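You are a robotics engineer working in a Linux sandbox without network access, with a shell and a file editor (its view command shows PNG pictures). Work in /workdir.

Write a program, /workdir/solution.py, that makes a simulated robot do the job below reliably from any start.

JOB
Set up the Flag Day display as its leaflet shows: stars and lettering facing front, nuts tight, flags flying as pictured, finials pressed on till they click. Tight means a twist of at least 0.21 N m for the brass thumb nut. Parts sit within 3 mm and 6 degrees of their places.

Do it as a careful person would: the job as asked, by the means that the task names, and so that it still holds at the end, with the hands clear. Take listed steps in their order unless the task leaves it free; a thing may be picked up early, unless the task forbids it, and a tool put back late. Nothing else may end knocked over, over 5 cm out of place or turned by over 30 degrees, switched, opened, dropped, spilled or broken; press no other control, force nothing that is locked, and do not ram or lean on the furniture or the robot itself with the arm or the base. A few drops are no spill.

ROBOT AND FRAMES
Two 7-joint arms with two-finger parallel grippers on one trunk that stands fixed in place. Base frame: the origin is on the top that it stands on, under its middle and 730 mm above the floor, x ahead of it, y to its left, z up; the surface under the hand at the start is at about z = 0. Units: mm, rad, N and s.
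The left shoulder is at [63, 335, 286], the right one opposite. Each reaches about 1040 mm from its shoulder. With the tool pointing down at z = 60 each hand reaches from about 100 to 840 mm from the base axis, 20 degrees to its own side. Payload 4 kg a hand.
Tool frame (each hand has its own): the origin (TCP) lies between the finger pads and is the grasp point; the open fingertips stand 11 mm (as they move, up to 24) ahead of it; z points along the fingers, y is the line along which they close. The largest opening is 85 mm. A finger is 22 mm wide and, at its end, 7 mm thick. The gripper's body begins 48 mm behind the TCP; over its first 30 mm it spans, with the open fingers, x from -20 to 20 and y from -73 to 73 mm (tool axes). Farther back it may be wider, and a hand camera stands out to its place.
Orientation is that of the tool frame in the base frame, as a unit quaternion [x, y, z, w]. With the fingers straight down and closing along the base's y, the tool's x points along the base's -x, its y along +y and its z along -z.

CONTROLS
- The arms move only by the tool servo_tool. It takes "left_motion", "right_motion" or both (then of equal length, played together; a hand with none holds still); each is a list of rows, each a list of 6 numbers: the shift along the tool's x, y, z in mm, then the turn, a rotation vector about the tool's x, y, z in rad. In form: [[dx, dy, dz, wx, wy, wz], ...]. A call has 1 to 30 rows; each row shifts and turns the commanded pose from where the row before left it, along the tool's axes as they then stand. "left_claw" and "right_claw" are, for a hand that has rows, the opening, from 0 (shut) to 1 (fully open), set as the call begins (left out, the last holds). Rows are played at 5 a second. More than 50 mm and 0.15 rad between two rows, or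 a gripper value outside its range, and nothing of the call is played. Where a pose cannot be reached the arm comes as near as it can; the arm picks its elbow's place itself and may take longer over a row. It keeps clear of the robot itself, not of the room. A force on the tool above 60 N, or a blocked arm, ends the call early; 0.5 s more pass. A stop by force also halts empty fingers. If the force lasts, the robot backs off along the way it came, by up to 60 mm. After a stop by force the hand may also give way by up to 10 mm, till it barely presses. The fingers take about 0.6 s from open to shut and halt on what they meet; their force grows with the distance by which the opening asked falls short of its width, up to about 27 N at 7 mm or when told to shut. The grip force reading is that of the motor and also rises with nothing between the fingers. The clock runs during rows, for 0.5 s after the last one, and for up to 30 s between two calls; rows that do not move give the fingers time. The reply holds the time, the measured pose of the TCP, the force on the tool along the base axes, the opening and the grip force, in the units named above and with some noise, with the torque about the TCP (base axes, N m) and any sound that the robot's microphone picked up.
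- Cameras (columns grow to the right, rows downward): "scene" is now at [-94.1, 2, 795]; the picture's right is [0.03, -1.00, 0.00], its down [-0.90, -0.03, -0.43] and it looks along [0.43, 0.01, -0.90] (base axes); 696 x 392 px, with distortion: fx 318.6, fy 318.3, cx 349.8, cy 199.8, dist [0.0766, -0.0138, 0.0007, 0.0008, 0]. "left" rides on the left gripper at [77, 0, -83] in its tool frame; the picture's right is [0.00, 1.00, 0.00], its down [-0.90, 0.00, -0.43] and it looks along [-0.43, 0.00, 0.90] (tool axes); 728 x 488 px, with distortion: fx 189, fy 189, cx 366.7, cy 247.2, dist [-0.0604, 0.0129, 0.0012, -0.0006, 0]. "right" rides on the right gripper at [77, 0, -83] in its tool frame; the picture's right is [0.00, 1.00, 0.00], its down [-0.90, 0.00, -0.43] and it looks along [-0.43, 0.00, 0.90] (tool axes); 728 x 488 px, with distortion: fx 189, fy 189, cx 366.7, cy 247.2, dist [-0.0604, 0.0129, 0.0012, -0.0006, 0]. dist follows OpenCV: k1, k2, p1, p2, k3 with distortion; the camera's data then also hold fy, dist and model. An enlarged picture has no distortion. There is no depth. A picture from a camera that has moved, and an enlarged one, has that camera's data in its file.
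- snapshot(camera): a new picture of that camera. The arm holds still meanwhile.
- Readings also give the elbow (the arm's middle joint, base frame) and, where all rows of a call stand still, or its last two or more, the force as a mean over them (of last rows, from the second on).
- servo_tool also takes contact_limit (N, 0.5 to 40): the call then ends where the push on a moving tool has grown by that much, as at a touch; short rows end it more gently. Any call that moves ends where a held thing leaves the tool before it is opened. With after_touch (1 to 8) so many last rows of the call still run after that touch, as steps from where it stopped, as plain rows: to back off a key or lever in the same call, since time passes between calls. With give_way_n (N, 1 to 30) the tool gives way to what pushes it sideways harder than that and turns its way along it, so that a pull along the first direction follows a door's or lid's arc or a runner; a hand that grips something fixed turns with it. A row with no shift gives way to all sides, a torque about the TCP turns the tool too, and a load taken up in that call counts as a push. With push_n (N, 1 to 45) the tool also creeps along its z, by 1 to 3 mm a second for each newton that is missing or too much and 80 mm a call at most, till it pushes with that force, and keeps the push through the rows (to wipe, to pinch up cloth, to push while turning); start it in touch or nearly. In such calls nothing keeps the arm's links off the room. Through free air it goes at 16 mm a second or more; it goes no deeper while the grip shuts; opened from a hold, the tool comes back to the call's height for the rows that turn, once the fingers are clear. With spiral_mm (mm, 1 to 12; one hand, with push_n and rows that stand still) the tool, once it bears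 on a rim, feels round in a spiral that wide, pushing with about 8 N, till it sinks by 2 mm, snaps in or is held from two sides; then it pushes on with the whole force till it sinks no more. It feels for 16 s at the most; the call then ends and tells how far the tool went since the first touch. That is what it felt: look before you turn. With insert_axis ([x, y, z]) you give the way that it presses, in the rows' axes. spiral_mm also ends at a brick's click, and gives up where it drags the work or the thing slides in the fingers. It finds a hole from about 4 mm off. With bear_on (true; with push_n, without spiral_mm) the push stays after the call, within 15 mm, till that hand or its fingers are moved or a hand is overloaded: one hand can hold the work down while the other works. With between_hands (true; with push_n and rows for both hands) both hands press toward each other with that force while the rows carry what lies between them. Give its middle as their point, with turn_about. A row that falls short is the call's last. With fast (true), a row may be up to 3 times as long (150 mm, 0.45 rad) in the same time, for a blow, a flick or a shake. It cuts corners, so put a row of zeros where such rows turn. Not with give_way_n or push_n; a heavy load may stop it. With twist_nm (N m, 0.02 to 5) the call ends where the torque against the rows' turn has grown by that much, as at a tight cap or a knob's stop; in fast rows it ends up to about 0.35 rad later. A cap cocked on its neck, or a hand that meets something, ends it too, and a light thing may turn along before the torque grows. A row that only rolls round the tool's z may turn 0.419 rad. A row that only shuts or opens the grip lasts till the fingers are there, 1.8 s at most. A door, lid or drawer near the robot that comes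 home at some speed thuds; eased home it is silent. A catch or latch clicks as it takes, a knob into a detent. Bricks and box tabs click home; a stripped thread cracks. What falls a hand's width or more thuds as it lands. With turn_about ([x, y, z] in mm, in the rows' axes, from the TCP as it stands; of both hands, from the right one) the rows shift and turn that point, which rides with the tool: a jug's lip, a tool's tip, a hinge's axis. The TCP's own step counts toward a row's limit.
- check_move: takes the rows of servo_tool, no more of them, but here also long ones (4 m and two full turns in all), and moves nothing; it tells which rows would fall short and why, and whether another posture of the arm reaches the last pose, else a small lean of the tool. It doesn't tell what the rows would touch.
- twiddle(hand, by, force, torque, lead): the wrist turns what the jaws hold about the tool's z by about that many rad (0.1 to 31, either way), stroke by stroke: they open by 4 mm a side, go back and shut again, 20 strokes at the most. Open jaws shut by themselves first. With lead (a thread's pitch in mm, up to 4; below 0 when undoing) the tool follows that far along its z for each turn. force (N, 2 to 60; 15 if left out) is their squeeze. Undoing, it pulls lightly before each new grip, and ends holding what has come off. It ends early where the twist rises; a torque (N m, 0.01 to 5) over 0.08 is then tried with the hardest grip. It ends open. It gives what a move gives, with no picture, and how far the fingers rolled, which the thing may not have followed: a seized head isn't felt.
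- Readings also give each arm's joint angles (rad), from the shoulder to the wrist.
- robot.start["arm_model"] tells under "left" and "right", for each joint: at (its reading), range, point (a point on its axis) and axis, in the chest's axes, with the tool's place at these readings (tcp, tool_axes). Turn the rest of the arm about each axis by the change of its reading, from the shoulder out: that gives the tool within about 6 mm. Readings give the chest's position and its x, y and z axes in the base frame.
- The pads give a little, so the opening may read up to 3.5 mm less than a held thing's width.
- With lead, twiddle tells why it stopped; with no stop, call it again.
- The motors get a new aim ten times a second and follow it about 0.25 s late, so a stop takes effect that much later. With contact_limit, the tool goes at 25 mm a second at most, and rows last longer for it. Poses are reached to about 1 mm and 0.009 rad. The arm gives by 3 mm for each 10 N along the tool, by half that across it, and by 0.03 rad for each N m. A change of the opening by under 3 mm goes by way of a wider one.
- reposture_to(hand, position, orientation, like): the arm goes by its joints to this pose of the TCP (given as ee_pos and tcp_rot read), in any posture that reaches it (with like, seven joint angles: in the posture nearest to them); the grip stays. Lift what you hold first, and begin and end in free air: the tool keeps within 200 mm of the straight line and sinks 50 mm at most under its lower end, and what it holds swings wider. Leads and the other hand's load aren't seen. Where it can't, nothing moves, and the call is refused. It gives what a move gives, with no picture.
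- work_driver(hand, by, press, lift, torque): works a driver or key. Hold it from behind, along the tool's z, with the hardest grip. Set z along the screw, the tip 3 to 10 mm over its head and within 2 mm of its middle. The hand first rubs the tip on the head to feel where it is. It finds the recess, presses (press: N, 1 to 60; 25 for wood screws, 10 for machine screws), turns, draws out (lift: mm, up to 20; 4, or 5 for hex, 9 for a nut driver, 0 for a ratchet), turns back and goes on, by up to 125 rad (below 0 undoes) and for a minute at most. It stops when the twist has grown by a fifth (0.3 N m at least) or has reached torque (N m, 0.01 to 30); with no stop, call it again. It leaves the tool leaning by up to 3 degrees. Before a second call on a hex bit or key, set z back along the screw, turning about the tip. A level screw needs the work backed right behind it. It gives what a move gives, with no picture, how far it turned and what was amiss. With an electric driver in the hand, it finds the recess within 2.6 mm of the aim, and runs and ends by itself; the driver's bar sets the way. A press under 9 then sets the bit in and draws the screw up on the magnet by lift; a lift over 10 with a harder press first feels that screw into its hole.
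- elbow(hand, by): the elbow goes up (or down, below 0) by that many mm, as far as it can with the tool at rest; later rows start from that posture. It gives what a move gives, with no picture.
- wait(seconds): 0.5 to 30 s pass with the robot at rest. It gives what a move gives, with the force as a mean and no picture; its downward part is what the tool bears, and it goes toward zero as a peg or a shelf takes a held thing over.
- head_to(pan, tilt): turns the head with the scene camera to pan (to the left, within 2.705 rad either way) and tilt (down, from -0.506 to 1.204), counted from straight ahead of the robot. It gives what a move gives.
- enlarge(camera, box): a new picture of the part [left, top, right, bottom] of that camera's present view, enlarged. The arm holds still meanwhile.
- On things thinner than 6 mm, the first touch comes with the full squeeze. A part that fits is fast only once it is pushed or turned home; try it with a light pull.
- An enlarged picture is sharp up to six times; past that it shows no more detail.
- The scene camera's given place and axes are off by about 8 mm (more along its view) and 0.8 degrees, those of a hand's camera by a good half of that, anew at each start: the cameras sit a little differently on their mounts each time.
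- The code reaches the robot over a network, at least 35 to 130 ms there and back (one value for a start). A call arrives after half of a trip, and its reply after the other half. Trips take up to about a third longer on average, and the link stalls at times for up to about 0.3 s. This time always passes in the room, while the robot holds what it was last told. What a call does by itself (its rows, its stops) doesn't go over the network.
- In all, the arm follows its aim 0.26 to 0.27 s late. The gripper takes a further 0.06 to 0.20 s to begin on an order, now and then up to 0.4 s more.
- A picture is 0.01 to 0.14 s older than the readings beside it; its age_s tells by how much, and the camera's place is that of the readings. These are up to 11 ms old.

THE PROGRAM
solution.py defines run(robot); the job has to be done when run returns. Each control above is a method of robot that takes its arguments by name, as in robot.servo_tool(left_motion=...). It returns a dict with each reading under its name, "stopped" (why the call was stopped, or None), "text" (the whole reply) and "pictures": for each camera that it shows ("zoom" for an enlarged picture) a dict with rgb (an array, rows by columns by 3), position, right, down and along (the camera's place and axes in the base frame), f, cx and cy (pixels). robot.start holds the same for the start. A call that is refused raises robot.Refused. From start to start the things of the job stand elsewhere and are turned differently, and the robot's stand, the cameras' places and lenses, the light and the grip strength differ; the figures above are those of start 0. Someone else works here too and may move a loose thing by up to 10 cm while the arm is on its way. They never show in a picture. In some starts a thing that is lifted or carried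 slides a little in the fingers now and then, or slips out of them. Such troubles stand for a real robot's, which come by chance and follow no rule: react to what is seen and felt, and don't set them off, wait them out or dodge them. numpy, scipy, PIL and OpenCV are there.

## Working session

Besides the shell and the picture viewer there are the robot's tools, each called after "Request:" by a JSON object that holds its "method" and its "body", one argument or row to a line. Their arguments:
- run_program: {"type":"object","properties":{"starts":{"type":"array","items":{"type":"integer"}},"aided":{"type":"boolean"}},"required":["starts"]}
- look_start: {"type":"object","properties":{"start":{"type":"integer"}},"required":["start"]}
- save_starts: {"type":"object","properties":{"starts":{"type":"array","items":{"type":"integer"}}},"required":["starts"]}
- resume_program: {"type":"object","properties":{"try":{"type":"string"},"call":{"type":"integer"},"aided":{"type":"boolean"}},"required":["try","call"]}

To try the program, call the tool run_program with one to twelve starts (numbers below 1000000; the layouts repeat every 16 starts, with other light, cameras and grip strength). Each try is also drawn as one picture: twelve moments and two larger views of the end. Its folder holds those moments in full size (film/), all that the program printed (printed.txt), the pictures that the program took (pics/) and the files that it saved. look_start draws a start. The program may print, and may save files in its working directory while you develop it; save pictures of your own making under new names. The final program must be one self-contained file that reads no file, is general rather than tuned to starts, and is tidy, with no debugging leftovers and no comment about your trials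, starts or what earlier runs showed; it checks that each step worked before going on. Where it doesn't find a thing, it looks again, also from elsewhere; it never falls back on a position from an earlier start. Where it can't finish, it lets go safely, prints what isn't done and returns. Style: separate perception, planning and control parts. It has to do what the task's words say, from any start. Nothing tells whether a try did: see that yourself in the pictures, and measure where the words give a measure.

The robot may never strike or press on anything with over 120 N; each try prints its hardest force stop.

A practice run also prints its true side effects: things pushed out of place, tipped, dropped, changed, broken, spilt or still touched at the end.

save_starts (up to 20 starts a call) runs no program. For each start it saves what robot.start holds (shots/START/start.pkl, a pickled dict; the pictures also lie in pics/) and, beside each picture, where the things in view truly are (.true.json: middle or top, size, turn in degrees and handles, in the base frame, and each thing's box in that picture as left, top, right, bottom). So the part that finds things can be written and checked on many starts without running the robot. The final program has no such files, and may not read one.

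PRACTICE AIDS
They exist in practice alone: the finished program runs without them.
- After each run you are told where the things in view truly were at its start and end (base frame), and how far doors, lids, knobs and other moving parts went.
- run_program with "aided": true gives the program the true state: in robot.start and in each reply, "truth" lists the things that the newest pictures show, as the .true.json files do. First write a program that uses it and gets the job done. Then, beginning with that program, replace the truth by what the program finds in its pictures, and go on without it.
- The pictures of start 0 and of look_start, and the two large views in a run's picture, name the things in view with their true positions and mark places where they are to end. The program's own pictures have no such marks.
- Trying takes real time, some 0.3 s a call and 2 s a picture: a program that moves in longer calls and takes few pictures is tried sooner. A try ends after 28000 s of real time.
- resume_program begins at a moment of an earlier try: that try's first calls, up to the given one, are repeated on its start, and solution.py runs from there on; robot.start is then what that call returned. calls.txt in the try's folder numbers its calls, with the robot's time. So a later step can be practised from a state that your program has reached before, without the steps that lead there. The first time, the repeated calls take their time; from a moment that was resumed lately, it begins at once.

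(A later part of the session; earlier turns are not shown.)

```bash
cd /workdir; cat src/b_perception.py
```

```text
# ======================================================================================
# Perception
# ======================================================================================

def ramp(value, off, on):
    return np.clip((value - off) / (on - off), 0, 1)


# Colour classes, from the logarithms of red/green, blue/green and brightness relative to the table's wood.
COLOURS = {
    "gold": lambda r, b, light: ramp(b, -0.33, -0.55) * ramp(r, 0.7, 0.5),
    "red": lambda r, b, light: ramp(r, 0.35, 0.65),
    "blue": lambda r, b, light: ramp(b, 0.4, 0.6) * ramp(r, 0.2, 0.05) * ramp(light, 0.1, -0.2),
    "iron": lambda r, b, light: ramp(b, 0.05, 0.18) * ramp(b, 0.6, 0.45) * ramp(np.abs(r + 0.15), 0.35, 0.2)
    * ramp(light, -0.2, -0.45),
    "white": lambda r, b, light: ramp(b - r, 0.06, 0.2) * ramp(b, 0.5, 0.38) * ramp(light, -0.7, -0.45)
    * ramp(r, -0.45, -0.3),
}


class View:
    """A picture as a pinhole camera sees it, with that camera's pose."""

    def __init__(self, picture, pose):
        self.rgb, self.pose = np.ascontiguousarray(picture["rgb"]), pose
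        self.f, self.centre = picture["f"], np.array([picture["cx"], picture["cy"]])
        if "dist" in picture:
            lens = np.array([[self.f, 0, picture["cx"]], [0, picture["fy"], picture["cy"]], [0, 0, 1]])
            flat = np.array([[self.f, 0, picture["cx"]], [0, self.f, picture["cy"]], [0, 0, 1]])
            self.rgb = cv2.undistort(self.rgb, lens, np.asarray(picture["dist"], float), None, flat)
        self.size = np.array(self.rgb.shape[1::-1])
        self.smooth = cv2.GaussianBlur(self.rgb.astype(np.float32), (0, 0), 0.8)
        self.wood = None        # the table's colour in this camera
        self.tool = None        # the tool's pose, for a hand camera
        self.screens = []       # boxes that hide what lies behind them
        self._classes = {}

    @property
    def eye(self):
        return self.pose[:3, 3]

    def pinhole(self, local):
        return local[..., :2] / np.maximum(local[..., 2:], 1.0) * self.f + self.centre

    def project(self, points):
        return self.pinhole(carry(inverse(self.pose), points))

    def depth(self, points):
        return carry(inverse(self.pose), points)[..., 2]

    def ground(self, pixel, z):
        """The point at height z that the pixel shows."""
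        ray = self.pose[:3, :3] @ np.append((np.asarray(pixel) - self.centre) / self.f, 1.0)
        return self.eye + ray * (z - self.eye[2]) / min(ray[2], -1e-3)

    def within(self, pixels, border=3):
        return ((pixels >= border) & (pixels < self.size - 1 - border)).all(axis=-1)

    def shows(self, points):
        shown = self.within(self.project(points)) & (self.depth(points) > 10)
        for box in self.screens:
            shown &= ~box.hides(self.eye, points)
        return shown

    def tints(self):
        logs = np.log((self.smooth + 3) / (self.wood + 3)).astype(np.float32)
        return logs[..., 0] - logs[..., 1], logs[..., 2] - logs[..., 1], logs[..., 1]

    def likeness(self, colour):
        if colour not in self._classes:
            self._classes[colour] = COLOURS[colour](*self.tints()).astype(np.float32)
        return self._classes[colour]

    def evidence(self, colour):
        """+1 where a pixel has the colour, -1 where it has not, 0 where the view is blocked."""
        signed = 2 * self.likeness(colour) - 1
        for box in self.screens:
            if self.depth(box.corners()).min() > 5:
                paint(signed, [self.project(box.corners())], 0.0)
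        return signed


def sample(image, pixels):
    pixels = np.asarray(pixels, np.float32)
    grid = pixels.reshape(-1, pixels.shape[-2], 2)
    values = cv2.remap(image, grid, None, cv2.INTER_LINEAR, borderMode=cv2.BORDER_CONSTANT)
    return values.reshape(pixels.shape[:-1] + image.shape[2:])


def paint(image, pixel_sets, value):
    for pixels in pixel_sets:
        hull = cv2.convexHull(np.clip(pixels * 8, -3e5, 3e5).round().astype(np.int32))
        cv2.fillConvexPoly(image, hull, value, shift=3)
    return image


def wood_colour(view):
    """The table's colour: the median of the wood-like pixels in front of the robot."""
    points = np.array(list(product(range(120, 560, 8), range(-350, 350, 8), [0])), float)
    colours = sample(view.smooth, view.project(points[view.shows(points)])) + 1
    red, blue = np.log(colours[:, 0] / colours[:, 1]), np.log(colours[:, 2] / colours[:, 1])
    warmth = np.where((colours[:, 1] > 45) & (red < 0.6), red - blue, 0.0)
    typical = np.percentile(warmth, 75)
    return np.median(colours[np.abs(warmth - typical) < 0.08], axis=0)


# ---- Fitting a shape's edges to pictures ----

def walk(corners, pixels, spacing):
    """Points and directions along a closed polygon, about that many pixels apart."""
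    lengths = np.minimum(np.linalg.norm(np.roll(pixels, -1, axis=0) - pixels, axis=1), 1500.0)
    ends = np.cumsum(lengths)
    marks = np.linspace(0, ends[-1], max(20, int(ends[-1] / spacing)), endpoint=False) + 0.01 * ends[-1]
    marks %= ends[-1] + 1e-9
    side = np.minimum(np.searchsorted(ends, marks), len(ends) - 1)
    steps = (np.roll(corners, -1, axis=0) - corners)[side]
    share = 1 - (ends[side] - marks) / (lengths[side] + 1e-9)
    return corners[side] + steps * np.clip(share, 0, 1)[:, None], unit(steps)


def visible_edges(shape, local, view):
    """Points of the outline and of the holes' rims in the shape's frame, their outward directions in the picture,
    and which of them belong to holes. local is the shape's pose in the camera's frame."""
    def pixels_of(points):
        return view.pinhole(carry(local, points))

    def trace(loop, spacing):
        points, along = walk(loop, pixels_of(loop), spacing)
        tangent = unit(pixels_of(points + 0.05 * along) - pixels_of(points))
        winding = np.sign(cv2.contourArea(pixels_of(loop).astype(np.float32), oriented=True))
        return points, winding * np.c_[tangent[:, 1], -tangent[:, 0]]

    loops = [piece[cv2.convexHull(pixels_of(piece).astype(np.float32), returnPoints=False).ravel()]
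             for piece in shape.pieces]
    cover = paint(np.zeros(view.size[::-1], np.uint8), [pixels_of(loop) for loop in loops], 255)
    found = []
    for loop in loops:
        points, normals = trace(loop, 5.0)
        outer = sample(cover, pixels_of(points) + 2.5 * normals) < 60
        found.append((points[outer], normals[outer], np.zeros(outer.sum(), bool)))
    eye = inverse(local)[:3, 3]
    for rim in shape.holes:
        facing = unit(np.cross(rim[1] - rim[0], rim[2] - rim[1])) @ unit(eye - rim[0])
        if facing > 0.6:
            points, normals = trace(rim, 4.0)
            found.append((points, normals, np.ones(len(points), bool)))
    points, normals, is_hole = (np.concatenate(column) for column in zip(*found))
    shown = view.shows(carry(view.pose @ local, points))
    return points[shown], normals[shown], is_hole[shown]


def find_edges(view, colour, pixels, normals, is_hole, reach, fringe):
    """For each pixel, how far along its normal the picture's edge lies, and whether there is one.
    Colours are judged fringe pixels to either side of the edge, since shiny things mirror their background near it."""
    offsets = np.arange(-reach - 3, reach + 3.01, 0.5)
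    line = pixels[:, None] + offsets[None, :, None] * normals[:, None]
    across = np.c_[-normals[:, 1], normals[:, 0]][:, None]
    profile = sum(sample(view.smooth, line + k * across) for k in (-1.2, 0, 1.2)) / 3
    inside, outside = (sample(view.likeness(colour), line[:, 6:-6] + k * normals[:, None]) for k in (-fringe, fringe))
    change = profile[:, 4:] - profile[:, :-4]
    slope = np.where(is_hole[:, None], np.maximum(change.sum(axis=2), 0) / np.sqrt(3), np.linalg.norm(change, axis=2))
    middle = slope[:, 4:-4]
    peak = (middle >= slope[:, 3:-5]) & (middle >= slope[:, 5:-3]) & (middle > 4)
    fitting = np.where(is_hole[:, None], 1 / (1 + profile[:, :-12].mean(axis=2) / 15), (0.1 + inside) * (1.15 - outside))
    score = peak * np.sqrt(middle) * fitting * np.exp(-0.5 * (offsets[6:-6] / (0.8 * reach)) ** 2)
    rows, best = np.arange(len(pixels)), score.argmax(axis=1)
    before, at, after = (slope[rows, best + 4 + k] for k in (-2, 0, 2))
    fine = np.clip(0.5 * (before - after) / np.minimum(before - 2 * at + after, -1e-6), -0.5, 0.5)
    return offsets[6:-6][best] + fine, (score[rows, best] > 0) & (is_hole | (inside[rows, best] > 0.2))


@dataclass(eq=False)
class Fit:
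    values: np.ndarray      # the fitted parameters
    spread: np.ndarray      # their standard errors
    support: float          # the share of the visible outline that the pictures confirm
    count: int              # the number of confirmed points on the outline
    pose: np.ndarray = None

    def holds(self, support=0.6):
        return self.support >= support and self.count >= 15


def align(shape, views, local_pose, sigma, reach):
    """Finds the parameters for which the shape's edges meet those of the pictures.
    local_pose(values, view) is the shape's pose in the camera's frame; sigma is each parameter's prior spread, and
    reach is how many mm the edges may be off at first."""
    sigma = np.asarray(sigma, float)
    free = np.flatnonzero(sigma)
    values, normal = np.zeros(len(sigma)), np.eye(len(free))
    errors, total = np.zeros(0), 0
    for share in (1.0, 1.0, 0.5, 0.25, 0.0, 0.0, 0.0):
        matches, total = [], 0
        for view in views:
            local = local_pose(values, view)
            points, normals, is_hole = visible_edges(shape, local, view)
            total += np.sum(~is_hole)
            if len(points):
                placed = carry(local, points)
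                pixels = view.pinhole(placed)
                per_mm = view.f / np.median(placed[:, 2])
                span = int(np.clip(max(share * reach, 0.7) * per_mm, 3, 70))
                offset, good = find_edges(view, shape.colour, pixels, normals, is_hole, span, max(3.0, 0.9 * per_mm))
                matches.append((view, points[good], (pixels + offset[:, None] * normals)[good], normals[good], span, is_hole[good]))
        if sum(len(match[1]) for match in matches) < 8:
            return Fit(values, sigma, 0.0, 0)

        def misses(trial):
            return np.concatenate([((view.pinhole(carry(local_pose(trial, view), points)) - goal) * normals).sum(axis=1)
                                   for view, points, goal, normals, *_ in matches])

        scale = np.concatenate([np.full(len(match[1]), match[4] / 6) for match in matches])
        errors = misses(values)
        slopes = np.array([(misses(values + 1e-4 * sigma * (np.arange(len(sigma)) == k)) - errors) / 1e-4 for k in free]).T
        for loosen in (4, 2, 1, 1, 1):
            weights = 1 / (1 + (errors / (loosen * scale)) ** 2) / (2 * scale) ** 2
            normal = slopes.T @ (slopes * weights[:, None]) + np.eye(len(free))
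            step = -np.linalg.solve(normal, slopes.T @ (weights * errors) + values[free] / sigma[free])
            values[free] += step * sigma[free]
            errors = errors + slopes @ step
    spread = sigma.copy()
    spread[free] *= np.sqrt(np.diag(np.linalg.inv(normal)))
    count = int(((np.abs(errors) < 3 * scale) & ~np.concatenate([match[5] for match in matches])).sum())
    return Fit(values, spread, count / max(total, 1), count)


def fit_pose(shape, views, guess, axes, sigma, reach):
    """Refines a pose by shifts along and turns about the given axes."""
    rest = inverse(axes) @ guess
    fit = align(shape, views, lambda values, view: inverse(view.pose) @ axes @ nudge(values) @ rest, sigma, reach)
    fit.pose = axes @ nudge(fit.values) @ rest
    return fit


def fit_on_table(shape, views, guess, reach):
    spin = 0.3 if shape.period or guess[2, 2] < 0.9 else 0.0
    return fit_pose(shape, views, guess, frame(guess[:3, 3]), (30, 30, 0, 0, 0, spin), reach)


def fit_mount(views, mount, foot):
    """The camera's true place on the hand and the foot's pose, from pictures of the foot taken from several sides."""
    def local_pose(values, view):
        return inverse(view.tool @ mount @ nudge(values[6:])) @ foot @ nudge(values)

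    fit = align(FOOT, views, local_pose, (30, 30, 0, 0, 0, 0.2, 10, 10, 10, 0.03, 0.03, 0.03), 14)
    fit.pose = foot @ nudge(fit.values)
    return fit, mount @ nudge(fit.values[6:])


# ---- Finding things whose place is not known ----

def match_outline(view, signed, shape, pose):
    """Slides the shape's outline over the evidence near that pose.
    Returns the best pose, how many pixels it explains, and how well it is filled and set off from its surroundings."""
    centre = np.vstack(shape.pieces).mean(axis=0)
    for _ in range(2):
        outlines = [view.project(carry(pose, piece)) for piece in shape.pieces]
        low, high = np.vstack(outlines).min(axis=0), np.vstack(outlines).max(axis=0)
        zoom, rim, slack = 72 / (high - low).max(), 6, 34
        size = np.ceil((high - low) * zoom).astype(int) + 2 * rim + 1
        body = paint(np.zeros(size[::-1], np.float32), [(points - low) * zoom + rim for points in outlines], 1.0)
        halo = cv2.dilate(body, np.ones((2 * rim + 1,) * 2)) - cv2.dilate(body, np.ones((5, 5)))
        warp = np.c_[zoom * np.eye(2), rim + slack - zoom * low]
        patch = cv2.warpAffine(signed, warp, tuple(int(n) for n in size + 2 * slack))
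        filled, around = (cv2.matchTemplate(patch, kernel / max(kernel.sum(), 1), cv2.TM_CCORR) for kernel in (body, halo))
        row, column = np.unravel_index((filled - 0.5 * around).argmax(), filled.shape)
        middle = carry(pose, centre)
        moved = view.ground(view.project(middle) + (np.array([column, row]) - slack) / zoom, middle[2])
        pose = shift(*(moved - middle)) @ pose
    return pose, filled[row, column] * body.sum() / zoom ** 2, filled[row, column], -around[row, column]


def find_on_table(view, shapes, allowed=lambda point: True):
    """All things of these shapes, which share a colour, that the view shows lying on the table: (shape, fit) pairs."""
    signed, found = view.evidence(shapes[0].colour), []
    if shapes[0].colour == "white":
        signed = cv2.morphologyEx(signed, cv2.MORPH_CLOSE, np.ones((5, 5)))
    for _ in range(2):
        count, labels, stats, centres = cv2.connectedComponentsWithStats((signed > 0.2).astype(np.uint8))
        known = len(found)
        for blob in sorted(range(1, count), key=lambda k: -stats[k, cv2.CC_STAT_AREA])[:25]:
            trials = []
            for shape in shapes:
                trials += [(shape, *match_outline(view, signed, shape, pose))
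                           for pose in guesses_for(view, shape, centres[blob], stats[blob, cv2.CC_STAT_AREA], allowed)]
            trials = [trial for trial in trials if trial[3] > 0.25 and trial[4] > 0.25]
            for shape, pose, *_ in sorted(trials, key=lambda trial: -trial[2] * (1 + trial[4]))[:2]:
                fit = fit_on_table(shape, [view], pose, 8 if shape.period else 3)
                if fit.holds(0.5):
                    found.append((shape, fit))
                    paint(signed, [view.project(carry(fit.pose, 1.1 * piece)) for piece in shape.pieces], -0.3)
                    break
        if len(found) == known:
            break
    return found


def guesses_for(view, shape, pixel, area, allowed):
    """Poses of the shape that would give a blob of about that area at that pixel."""
    points = np.vstack(shape.pieces)
    for rest in shape.rests:
        middle = carry(rest, points.mean(axis=0))
        spot = view.ground(pixel, middle[2])
        if area < 12 or not allowed(spot):
            continue
        period = shape.period if rest[2, 2] > 0.9 else 2 * np.pi
        for yaw in np.arange(0, period + 1e-3 * (period == 0), 12 * DEG):
            pose = on_table(spot[0], spot[1], yaw) @ shift(-middle[0], -middle[1]) @ rest
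            if view.depth(carry(pose, points)).min() > 20:
                full = cv2.contourArea(cv2.convexHull(view.project(carry(pose, points)).astype(np.float32)))
                if 0.3 < area / max(full, 1) < 3:
                    yield pose


def vote(views, colour, inside, outside, xs, ys):
    """For each shift (x, y) of two point sets, how well the first has the colour and the second has not."""
    grid = np.stack(np.meshgrid(xs, ys, [0.0], indexing="ij"), axis=-1)[:, :, 0]
    score = np.zeros(grid.shape[:2])
    for view in views:
        signed = view.evidence(colour)
        for points, sign in ((inside, 1), (outside, -1)):
            for point in points:
                score += sign * sample(signed, view.project(grid + point)) / len(points)
    return score / (2 * len(views))


def find_leaflets(view):
    """The poses of the leaflets that lean at the back of the table."""
    lean, found = turn(-LEAFLET_LEAN * X), []
    along, up = np.linspace(-0.95, 0.95, 10) * LEAFLET_HALF, np.linspace(10, 90, 5)
    inside, outside = ([(x, 0, gap) for x in along] + [(side * (LEAFLET_HALF - gap), 0, z) for side in (-1, 1) for z in up]
                       for gap in (6, -9))
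    xs, ys, yaws = np.arange(300, 760, 5.0), np.arange(-600, 1100, 8.0), np.arange(-114, -65, 3) * DEG
    scores = np.array([vote([view], "white", carry(turn(yaw * Z) @ lean, inside), carry(turn(yaw * Z) @ lean, outside), xs, ys)
                       for yaw in yaws])
    while scores.max() > 0.45:
        k, i, j = np.unravel_index(scores.argmax(), scores.shape)
        found.append(on_table(xs[i], ys[j], yaws[k]))
        scores[:, :, np.abs(ys - ys[j]) < 2 * LEAFLET_HALF] = 0
    return found


def staff_votes(views, colour, xs, ys):
    """For each spot (x, y), how much it looks as if a staff of that colour stood there in the rack."""
    heights = np.linspace(RACK_TOP + 5, RACK_FLOOR + STAFF_LENGTH[colour] - 5, 14)
    bare = heights[heights < RACK_FLOOR + STAFF_LENGTH[colour] - BANNER_DROP - BANNER_HEIGHT]
    votes = 0
    for view in views:
        beside = 11 * unit(np.cross(Z, (xs.mean(), ys.mean(), 0) - view.eye))
        flanks = [z * Z + side * beside for z in bare for side in (-1, 1)]
        votes = votes + vote([view], colour, [z * Z for z in heights], flanks, xs, ys) / len(views)
    return votes.astype(np.float32)


def find_rack(views, xs, ys, colours):
    """The pose of the rack, found by its staffs of the given colours, and the votes for a staff in each of its slots."""
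    maps = {colour: staff_votes(views, colour, xs, ys) for colour in set(colours)}
    cells = np.stack(np.meshgrid(np.arange(len(ys)), np.arange(len(xs))), axis=-1)
    best = (0.0, None, None)
    for yaw in np.arange(-150, -30, 0.5) * DEG:
        offsets = [(turn(yaw * Z) @ rack_slot(k))[1::-1, 3] / (xs[1] - xs[0]) for k in range(len(RACK_ORDER))]
        votes = np.array([sample(maps[colour], cells + offset) if colour in maps else np.zeros(cells.shape[:2])
                          for colour, offset in zip(RACK_ORDER, offsets)])
        total = np.maximum(votes, 0).sum(axis=0)
        i, j = np.unravel_index(total.argmax(), total.shape)
        if total[i, j] > best[0]:
            best = (total[i, j], on_table(xs[i], ys[j], yaw), votes[:, i, j])
    return best[1:]


def fit_racked(shape, views, guess, reach):
    """A staff that stands in the rack, where it can lean a little."""
    return fit_pose(shape, views, guess, frame(carry(guess, (0, 0, 90))), (15, 15, 0, 0.03, 0.03, 0), reach)


# ---- Which way round things are ----

def brightness_at(views, points):
    """The median brightness at the points, in the views that show them; None if none does."""
    values = [sample(view.smooth, view.project(points))[view.shows(points)].mean(axis=1) for view in views]
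    values = np.concatenate(values)
    return np.median(values) if len(values) else None


def face_by_holes(shape, views, pose):
    """The pose or its half turn, whichever puts the shape's holes on dark spots; None if that is not clear."""
    spots = np.array([rim.mean(axis=0) for rim in shape.holes])
    spots = spots[np.abs(spots[:, 1]) > 5]
    options = [pose, pose @ turn(np.pi * Z)]
    light = [brightness_at(views, carry(option, spots)) for option in options]
    if None in light or min(light) > 0.65 * max(light):
        return None
    return options[int(np.argmin(light))]


def face_by_lettering(views, pose):
    """The plaque's pose or its half turn, whichever has the lettering on the front; None if no face is in sight."""
    face = np.array(list(product(np.linspace(-45, 45, 60), [-3.0], np.linspace(24, 38, 12))))
    options = [pose, pose @ turn(np.pi * Z)]
    sights = [(-option[:3, 1] @ unit(view.eye - option[:3, 3]), k, view) for k, option in enumerate(options)
              for view in views if view.shows(carry(option, face)).mean() > 0.6]
    facing, k, view = max(sights, key=lambda sight: sight[0], default=(0, 0, None))
    if facing < 0.2:
        return None
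    points = carry(options[k], face)
    light = sample(view.tints()[2], view.project(points))[view.shows(points)]
    inked = np.percentile(light, 85) - np.percentile(light, 10) > 0.15
    return options[k if inked else 1 - k]


def banner_stripes(shape):
    """Points on the middle lines of a banner's stripes beside and below its canton, and +1 for red, -1 for white."""
    top = STAFF_LENGTH[shape.colour] - BANNER_DROP
    share, stripe = (grid.ravel() for grid in np.meshgrid(np.linspace(0.04, 0.97, 24), np.arange(13)))
    keep = (share > 0.45) | (stripe > 6)
    share, stripe = share[keep], stripe[keep]
    wave = 1.1 * np.sin(3 * np.pi * share + 0.35)
    points = np.c_[STAFF_RADIUS + share * BANNER_LENGTH, wave, top - (stripe + 0.5) * BANNER_HEIGHT / 13]
    return points, 1.0 - 2 * (stripe % 2)


def find_banner(shape, views, staff, span):
    """Turns the staff's pose about its axis, by up to span, till the banner's stripes meet those in the pictures.
    Returns that pose and how well they agree, from 0 to 1."""
    points, sign = banner_stripes(shape)
    angles, slides = np.arange(-span, span, 0.5 * DEG), np.arange(-2.0, 2.1, 0.5)
    poses = [staff @ turn(angle * Z) for angle in angles]
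    agreement = np.zeros(len(angles))
    for view in views:
        redness = view.tints()[0]
        placed = np.array([[carry(pose, points + slide * Z) for slide in slides] for pose in poses])
        seen = sample(redness, view.project(placed))
        seen -= seen.mean(axis=-1, keepdims=True)
        agreement = np.maximum(agreement, (unit(seen) @ unit(sign - sign.mean())).max(axis=1))
    return poses[int(agreement.argmax())], agreement.max()
```

```bash
cd /workdir; cat src/c_planning.py
```

```text
# ======================================================================================
# Planning
# ======================================================================================

class Setback(Exception):
    """An attempt went wrong in a way that another attempt may mend."""


@dataclass(eq=False)
class Thing:
    shape: Shape
    pose: np.ndarray
    certainty: float = 0.0      # how much of its outline the best picture confirmed

    def boxes(self):
        return [box.moved(self.pose) for box in self.shape.boxes]


class Arm:
    """One arm's kinematics. Postures come in arrays, one row of seven joint angles each."""
    LOWEST = np.array([-2.8, -1.2, -2.8, 0.3, -2.6, 0.2, -2.9])
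    HIGHEST = np.array([2.8, 2.0, 2.8, 2.47, 2.6, 1.98, 2.9])
    SWIVELS = (0.0, -0.6, 0.6, -1.2, 1.2)

    def __init__(self, side, model, chest):
        self.side, self.zero = side, np.array(model["at"])
        self.points = carry(chest, model["point"])
        self.axes = unit(np.array(model["axis"]) @ chest[:3, :3].T)
        self.tool = chest @ from_axes(model["tcp"], model["tool_axes"])
        self.spin = np.sign(self.axes[0, 2])
        self.parked = np.array([self.spin * (0.7 if side == "left" else 0.0), -0.25, 0.0, 1.5, 0.0, 1.89, 0.0])

    def forward(self, postures):
        """The tool's poses, and the points and directions of the joints' axes."""
        motion = np.tile(np.eye(4), (len(postures), 1, 1))
        points, axes = [], []
        for point, axis, angle in zip(self.points, self.axes, (postures - self.zero).T):
            points.append(motion[:, :3, :3] @ point + motion[:, :3, 3])
            axes.append(motion[:, :3, :3] @ axis)
            step = np.tile(np.eye(4), (len(postures), 1, 1))
            step[:, :3, :3] = Rotation.from_rotvec(angle[:, None] * axis).as_matrix()
            step[:, :3, 3] = point - step[:, :3, :3] @ point
            motion = motion @ step
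        return motion @ self.tool, np.stack(points, axis=1), np.stack(axes, axis=1)

    def solve(self, tools, swivel):
        """Postures that reach the poses with the third joint at swivel, and their strain (infinite if out of reach)."""
        wrists = tools[:, :3, 3] - WRIST_BACK * tools[:, :3, 2] - self.points[1]
        postures = np.tile([0.0, 0.4, 0.0, 1.6, 0.0, 1.1, 0.0], (len(tools), 1))
        postures[:, 0], postures[:, 2] = self.spin * np.arctan2(wrists[:, 1], wrists[:, 0]), swivel
        free, open_ = [0, 1, 3, 4, 5], np.arange(len(tools))
        for _ in range(18):
            now, points, axes = self.forward(postures[open_])
            goal, pointing = tools[open_], now[:, None, :3, 2]
            miss = np.c_[(goal[:, :3, 3] - now[:, :3, 3]) / 300, goal[:, :3, 2] - now[:, :3, 2]]
            slopes = np.concatenate([np.cross(axes, now[:, None, :3, 3] - points) / 300, np.cross(axes, pointing)], axis=2)[:, free]
            step = np.linalg.solve(slopes @ slopes.transpose(0, 2, 1) + 2e-3 * np.eye(5), slopes @ miss[:, :, None])[:, :, 0]
            postures[np.ix_(open_, free)] += step / np.maximum(1, np.abs(step).max(axis=1, keepdims=True) / 0.5)
            open_ = open_[np.abs(miss).max(axis=1) > 3e-3]
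            if not len(open_):
                break
        now, _, axes = self.forward(postures)
        x_now, x_goal = now[:, :3, 0], tools[:, :3, 0]
        postures[:, 6] = np.arctan2((np.cross(x_now, x_goal) * axes[:, 6]).sum(axis=1), (x_now * x_goal).sum(axis=1))
        slack = np.minimum(postures - self.LOWEST, self.HIGHEST - postures)
        strain = 0.4 * (np.clip(1 - slack / 0.3, 0, 1) ** 2).sum(axis=1) + 0.15 * np.abs(swivel)
        strain[(slack < 0).any(axis=1)] = np.inf
        strain[open_] = np.inf
        return postures, strain

    def joints(self, postures):
        """Shoulder, elbow, wrist and flange."""
        tools, points, _ = self.forward(postures)
        return points[:, 1], points[:, 3], points[:, 5], tools[:, :3, 3] - 175 * tools[:, :3, 2]

    def link_balls(self, postures):
        shoulder, elbow, wrist, flange = self.joints(postures)
        links = ((shoulder, elbow, 7), (elbow, wrist, 6), (wrist, flange, 3))
        centres = [start + share * (end - start) for start, end, count in links for share in np.arange(1, count + 1) / count]
        return np.stack(centres[2:], axis=1), np.array([50] * 4 + [62] + [46] * 5 + [54] + [42] * 3, float)

    def boxes(self, posture):
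        shoulder, elbow, wrist, flange = (point[0] for point in self.joints(posture[None]))
        tool = self.forward(posture[None])[0][0]
        return [Box.along(shoulder * (1, 1, 0), shoulder, 55), Box.along(shoulder, elbow, 58), Box.along(elbow, wrist, 52),
                Box.along(wrist, flange, 48), Box.spanning((-58, 104), (-73, 73), (-190, 24)).moved(tool)]


def crowding(centres, radii, margins, boxes):
    """For each row of balls, how far they intrude on their margins around the boxes; infinite where they would touch."""
    cost, middles = np.zeros(len(centres)), centres.mean(axis=1)
    nearby = (np.linalg.norm(centres - middles[:, None], axis=2) + radii + margins).max(axis=1)
    for box in boxes:
        rows = np.flatnonzero((box.gaps(middles) < nearby) & np.isfinite(cost))
        gaps = box.gaps(centres[rows]) - radii
        cost[rows] += np.where(gaps.min(axis=1) < 0.3, np.inf, np.maximum(1 - (gaps / margins).min(axis=1), 0) ** 2)
    return cost


def hand_crowding(tools, bulk, boxes, extra=0.0):
    """The crowding of balls that ride with the tool: those near the fingertips need the least margin."""
    margins = np.clip(4 + 0.1 * (20 - bulk[:, 2]), 4, 30) + extra
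    return crowding(carry_each(tools, bulk[:, :3]), bulk[:, 3], margins, boxes)


def arm_crowding(arm, postures, boxes):
    centres, radii = arm.link_balls(postures)
    return crowding(centres, radii, np.full(len(radii), 45.0), boxes)


def rate(arm, strokes, bulk, boxes):
    """The cost of each stroke (a few tool poses that are passed in one posture), and the posture for its last pose."""
    count, length = strokes.shape[:2]
    cost = hand_crowding(strokes.reshape(-1, 4, 4), bulk, boxes).reshape(count, length).max(axis=1)
    best, chosen = np.full(count, np.inf), np.zeros((count, 7))
    for swivel in Arm.SWIVELS:
        rows = np.flatnonzero(np.isfinite(cost) & (best > 0.15 * abs(swivel) + 0.05))
        if len(rows):
            postures, strain = arm.solve(strokes[rows].reshape(-1, 4, 4), swivel)
            valid = np.isfinite(strain)
            strain[valid] += arm_crowding(arm, postures[valid], boxes)
            strain, postures = strain.reshape(-1, length).max(axis=1), postures.reshape(-1, length, 7)
            strain[np.ptp(postures, axis=1).max(axis=1) > 1.5] = np.inf
            better = strain < best[rows]
            best[rows[better]], chosen[rows[better]] = strain[better], postures[better, -1]
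    return cost + best, chosen


# ---- Grips ----

@dataclass(eq=False)
class Grip:
    tool: np.ndarray        # the tool's pose in the part's frame
    cost: float


def grip_at(tips, azimuth, tilt, width, cost=0.0):
    """A grip with the fingertips at that point of the part, turned about its z and tilted about the closing line."""
    tool = shift(*tips) @ turn(azimuth * Z) @ TOOL_DOWN @ turn(tilt * DEG * Y) @ shift(z=-fingertip(width))
    return Grip(tool, cost + 0.25 * (tilt / 30) ** 2)


def corner_drop(tilt):
    """How far below the middle of a tilted fingertip its corner lies."""
    return 9.0 * abs(np.sin(tilt * DEG))


def plinth_grips():
    return [grip_at((x, 0, 2 + corner_drop(tilt)), azimuth, tilt, 58, (x / 80) ** 2)
            for x, azimuth, tilt in product((-75, -60, -40, -20, 0, 20, 40, 60, 75), (0, np.pi), (-30, -15, 0, 15, 30))]


def arch_grips():
    return [grip_at((x, 0, z), azimuth, tilt, 54, (x / 50) ** 2 + (z - 22) / 60)
            for x, z, azimuth, tilt in product((-25, 0, 25), (22, 36), (0, np.pi), (-40, -25, -12, 0, 12, 25, 40))]


def nut_grips():
    return [grip_at((0, 0, 3), 0, 0, 28)]


def plaque_grips():
    return [grip_at((x, 0, z), azimuth, tilt, 6, (x / 60) ** 2 + (z - 22) / 40)
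            for x, z, azimuth, tilt in product((-38, -30, 30, 38), (26, 30, 34), (0, np.pi), range(-40, 41, 10))]


def flag_grips(shape):
    """At the top of the staff: with the fingers on both sides of the banner, or in its plane and above it."""
    top = STAFF_LENGTH[shape.colour]
    astride = [grip_at((0, 0, top - depth), azimuth, tilt, 8, 0.02 * (24 - depth))
               for depth, azimuth, tilt in product((24, 17, 11), (0, np.pi), range(-44, 45, 11))]
    above = [grip_at((0, y, top - 13 + corner_drop(tilt)), azimuth, tilt, 8, 0.15 + 0.02 * abs(y))
             for y, azimuth, tilt in product((-4, 0, 4), (np.pi / 2, -np.pi / 2), range(-45, 46, 15))]
    return astride + above


def finial_grips():
    return [grip_at((x, 0, z + corner_drop(tilt)), 0, tilt, 16, 0.03 * abs(x) + 0.03 * (z - 3))
            for x, z, tilt in product((-3, 0, 3), (3, 9), range(-45, 46, 15))]


def likes_of(shape, pose):
    """The poses in which a thing of that shape looks and works the same."""
    count = {FINIAL: 24, NUT: 12, PLINTH: 2}.get(shape, 1)
    angles = np.linspace(0, 2 * np.pi, count, endpoint=False)
    return np.array([pose @ turn(angle * Z) for angle in angles])


@dataclass(eq=False)
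class Reach:
    """A way to get at a part: its pose (one of its likes) and the posture in which the hand hovers over it."""
    part: np.ndarray
    hover: np.ndarray
    posture: np.ndarray
    cost: float


def best_reaches(arm, grips, parts, way, bulk, boxes):
    """For each grip the best of the part's poses; way(tool) is the shift from there to where the hand hovers."""
    tools = [part @ grip for grip in grips for part in parts]
    strokes = np.array([[frame(share * way(tool)) @ tool for share in (0.0, 0.3, 1.0)] for tool in tools])
    cost, postures = rate(arm, strokes, bulk, boxes)
    cost = cost + 0.03 * np.abs(postures[:, 6])
    rows = np.arange(len(grips)) * len(parts) + cost.reshape(len(grips), -1).argmin(axis=1)
    return [Reach(parts[row % len(parts)], strokes[row, -1], postures[row], cost[row]) for row in rows]


def best_viewpoint(arm, target, span, boxes, azimuth=None):
    """A pose, with its posture and cost, from which the hand's camera sees the target from about that far."""
    options = list(product(np.arange(12) * 30 * DEG, (0, -20 * DEG, 20 * DEG, -40 * DEG, 40 * DEG), (1.0, 0.8)))
    tools = np.array([shift(*target) @ turn(yaw * Z) @ TOOL_DOWN @ turn(tilt * Y) @ shift(-55, 0, 83 - share * span)
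                      for yaw, tilt, share in options])
    cost, postures = rate(arm, tools[:, None], hand_balls(FULL_OPENING) + (0, 0, 0, 12), boxes)
    yaw, tilt, share = np.transpose(options)
    cost += tilt ** 2 + (1 - share) + (0.1 * np.abs(postures[:, 6]) if azimuth is None else 1 - np.cos(yaw - azimuth))
    best = cost.argmin()
    return tools[best], postures[best], cost[best]


# ---- Routes ----

def swing_costs(arm, starts, ends, bulk, boxes, samples=32):
    """The cost of going by the joints from each start posture to its end posture."""
    postures = np.linspace(starts, ends, samples, axis=1).reshape(-1, 7)
    tools = arm.forward(postures)[0]
    cost = 2 * hand_crowding(tools, bulk + (0, 0, 0, 5), boxes, extra=22.0) + arm_crowding(arm, postures, boxes)
    cost, places = cost.reshape(-1, samples), tools[:, :3, 3].reshape(-1, samples, 3)
    line = np.linspace(places[:, 0], places[:, -1], samples, axis=1)
    astray = (places[:, :, 2].min(axis=1) < line[:, :, 2].min(axis=1) - 40) | (np.linalg.norm(places - line, axis=2).max(axis=1) > 170)
    return np.where(astray, np.inf, cost.max(axis=1) + cost.mean(axis=1))


def exits(arm, tool, posture, bulk, boxes):
    """Postures out in the open that straight moves from the tool's pose lead to, and the cost of each move."""
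    slants = [unit(np.array([np.cos(a), np.sin(a), 0.5])) for a in np.arange(8) * 45 * DEG]
    ways, lengths = np.array([Z, -tool[:3, 2]] + slants), np.arange(0, 301, 10.0)
    tools = np.array([frame(length * way) @ tool for way in ways for length in lengths])
    postures, strain = arm.solve(tools, posture[2])
    cost = hand_crowding(tools, bulk, boxes) + arm_crowding(arm, postures, boxes)
    cost[~np.isfinite(strain) | (np.abs(postures - posture).max(axis=1) > 1.5)] = np.inf
    cost, postures = cost.reshape(len(ways), -1), postures.reshape(len(ways), -1, 7)
    cost[:, 0], postures[:, 0] = 0.0, posture
    cost = np.maximum.accumulate(cost, axis=1) + lengths / 1000
    stops = [0, 3, 6, 10, 14, 19, 24, 30]
    others, toll = postures[1:, stops[1:]].reshape(-1, 7), cost[1:, stops[1:]].ravel() + 0.15
    best = np.argsort(toll + swing_costs(arm, others, others, bulk, boxes, samples=1))[:3]
    postures, cost = np.vstack([postures[0, stops], others[best]]), np.append(cost[0, stops], toll[best])
    return postures[np.isfinite(cost)], cost[np.isfinite(cost)]


def plan_route(arm, start, start_posture, goal, goal_posture, bulk, boxes):
    """Straight out, across by the joints (if that is better, by way of a further posture) and straight in.
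    Returns the postures between these legs."""
    def table(starts, ends):
        pairs = np.array(list(product(starts, ends)))
        return swing_costs(arm, pairs[:, 0], pairs[:, 1], bulk, boxes).reshape(len(starts), len(ends))

    outs, out_cost = exits(arm, start, start_posture, bulk, boxes)
    ins, in_cost = exits(arm, goal, goal_posture, bulk, boxes)
    direct = out_cost[:, None] + table(outs, ins) + in_cost
    i, j = np.unravel_index(direct.argmin(), direct.shape)
    best, route = direct[i, j], [outs[i], ins[j]]
    if best > 0.9:
        random = np.random.default_rng(0)
        vias = outs[-1] + random.uniform(size=(400, 1)) * (ins[-1] - outs[-1]) + (0, -0.2, 0, 0, 0, 0, 0)
        vias = np.clip(vias + random.normal(size=vias.shape) * (0.25, 0.25, 0, 0.3, 0.2, 0.2, 0.8), Arm.LOWEST, Arm.HIGHEST)
        vias = vias[swing_costs(arm, vias, vias, bulk, boxes, samples=1) < 0.2][:30]
        if len(vias):
            first, second = out_cost[:, None] + table(outs, vias), in_cost[:, None] + table(ins, vias)
            total = first.min(axis=0) + second.min(axis=0) + 0.3
            k = total.argmin()
            if total[k] < best:
                best, route = total[k], [outs[first[:, k].argmin()], vias[k], ins[second[:, k].argmin()]]
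    if not np.isfinite(best):
        raise Setback(f"no clear route for the {arm.side} arm")
    return np.array(route)


# ---- The steps of the leaflet ----

HOVER = 55.0        # how high over a loose part the hand stops to look


@dataclass(eq=False)
class Step:
    name: str
    shape: Shape
    base: "Step"            # the step of the part that this one goes on
    seat: np.ndarray        # where the part ends, in the frame of that part
    entry: float = 0.0      # how far it slides along its z to get there
    grips: list = None
    width: float = 0.0      # of the part between the fingers
    play: float = 12.0      # by how much more the fingers open around it
    thing: Thing = None     # the part, once it is in place

    def goal(self):
        return self.base.thing.pose @ self.seat


def banner_set(colour, lean):
    """The inner banners are set a little towards the back, so that a finger fits between each and the next staff."""
    return 0.0 if colour == "red" else 3 * DEG * (-1 if lean < 0 else 1)


def leaflet_steps():
    """The foot's step, and the others in the leaflet's order; the steps of one list may be taken in any order."""
    ear_top = FOOT_TOP + PLINTH_HEIGHT + EAR_HEIGHT
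    foot = Step("foot", FOOT, None, None)
    plinth = Step("plinth", PLINTH, foot, shift(0, STUD_Y, FOOT_TOP), STUD_TOP - FOOT_TOP, plinth_grips(), 58)
    arch = Step("arch", ARCH, foot, shift(0, STUD_Y, ear_top - EAR_HEIGHT), STUD_TOP - ear_top + EAR_HEIGHT, arch_grips(), 54)
    nuts = [Step(f"{side} nut", NUT, foot, shift(x, STUD_Y, ear_top), STUD_TOP - ear_top, nut_grips(), 28)
            for side, x in (("left", -STUD_X), ("right", STUD_X))]
    plaque = Step("plaque", PLAQUE, foot, shift(0, SLOT_Y, FOOT_TOP - SLOT_DEPTH), SLOT_DEPTH, plaque_grips(), 6)
    flags = [Step(f"{'' if lean == 0 else 'right ' if lean > 0 else 'left '}{colour} flag", FLAGS[colour], arch,
                  socket_mouth(lean, y) @ shift(z=-SOCKET_DEPTH) @ turn(banner_set(colour, lean) * Z), SOCKET_DEPTH,
                  flag_grips(FLAGS[colour]), 8, 14) for colour, lean, y in SOCKETS]
    finials = [Step(f"finial of the {flag.name}", FINIAL, flag, shift(z=STAFF_LENGTH[flag.shape.colour] - FINIAL_SOCKET),
                    FINIAL_SOCKET, finial_grips(), 16) for flag in reversed(flags)]
    return foot, [[plinth], [arch], nuts, [plaque], flags[:1], flags[1:3], flags[3:], finials]


class Room:
    """What is known of the table: the foot, the loose and the mounted parts, and what else is in the way."""

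    def __init__(self, right_limit):
        self.foot, self.leaflets, self.loose, self.mounted, self.stands = None, [], [], [], []
        self.right_limit = right_limit      # the arms keep to the left of this y, for the wall's sake

    def things(self):
        return ([self.foot] if self.foot else []) + self.leaflets + self.loose + self.mounted

    def boxes(self, without=None):
        far = (-2000, 2000)
        boxes = TRUNK + self.stands + [Box.spanning(far, far, (-500, -2)), Box.spanning(far, (-2000, self.right_limit), far)]
        if self.foot is None:
            return boxes + [Box.spanning((120, 900), far, (0, 200)), Box.spanning((610, 900), far, (0, 270))]
        boxes.append(Box.spanning((60, 900), (self.foot.pose[1, 3] + 520, 2000), (0, 80)))
        return boxes + [box for thing in self.things() if thing is not without for box in thing.boxes()]

    def move_foot(self, pose):
        """Takes a new measure of the foot; what is mounted on it goes along."""
        motion = pose @ inverse(self.foot.pose)
        for thing in [self.foot] + self.mounted:
            thing.pose = motion @ thing.pose


@dataclass(eq=False)
class Plan:
    arm: Arm
    step: Step
    thing: Thing
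    grip: np.ndarray
    pick: Reach
    cost: float


def pick_reaches(arm, step, grips, pose, boxes):
    """Parts in a holder are approached from straight above, the others along the fingers."""
    def way(tool):
        return HOVER * (Z if pose[2, 3] > 2 else -tool[:3, 2])

    return best_reaches(arm, grips, likes_of(step.shape, pose), way, hand_balls(step.width + step.play), boxes)


def seat_reaches(arm, step, grips, boxes):
    way = (step.entry + 20) * step.goal()[:3, 2]
    return best_reaches(arm, grips, likes_of(step.shape, step.goal()), lambda tool: way, hand_balls(step.width), boxes)


def plan_stage(arms, tolls, steps, things, room):
    """Shares out the things among steps that take the same kind of part, and plans the first of these steps.
    tolls tells for each arm what it costs to bring it into play."""
    grips = steps[0].grips
    tools, plans = [grip.tool for grip in grips], {}
    for arm, other in zip(arms, reversed(arms)):
        parked = other.boxes(other.parked)
        seats = [seat_reaches(arm, step, tools, room.boxes() + parked) for step in steps]
        picks = [pick_reaches(arm, steps[0], tools, thing.pose, room.boxes(without=thing) + parked) for thing in things]
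        for (i, step), (j, thing) in product(enumerate(steps), enumerate(things)):
            costs = [grip.cost + pick.cost + seat.cost for grip, pick, seat in zip(grips, picks[j], seats[i])]
            best = int(np.argmin(costs))
            plan = Plan(arm, step, thing, tools[best], picks[j][best], costs[best] + tolls[arm.side])
            plans[i, j] = min(plan, plans.get((i, j), plan), key=lambda option: option.cost)
    table = np.array([[min(plans[i, j].cost, 100.0) for j in range(len(things))] for i in range(len(steps))])
    chosen = [plans[pair] for pair in zip(*linear_sum_assignment(table)) if np.isfinite(plans[pair].cost)]
    if not chosen:
        raise Setback(f"no way to take a part for the {steps[0].name} and seat it")
    return min(chosen, key=lambda plan: tolls[plan.arm.side])


def free_roll(arm, posture, bulk, boxes):
    """How far the hand can roll back (below zero) and forth about its z from that posture."""
    ends = []
    for sense in (-1, 1):
        rolls = sense * np.arange(0, 2.7 + sense * posture[6], 0.1)
        tools = arm.forward(posture[None])[0][0] @ np.array([turn(roll * Z) for roll in rolls])
        blocked = np.flatnonzero(hand_crowding(tools, bulk, boxes) > 0.35)
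        ends.append(rolls[max(blocked[0] - 1, 0)] if len(blocked) else rolls[-1])
    return ends


def carried_bulk(shape, in_hand, opening):
    held = shape.balls.copy()
    held[:, :3] = carry(in_hand, held[:, :3])
    return np.vstack([hand_balls(opening), held])
```

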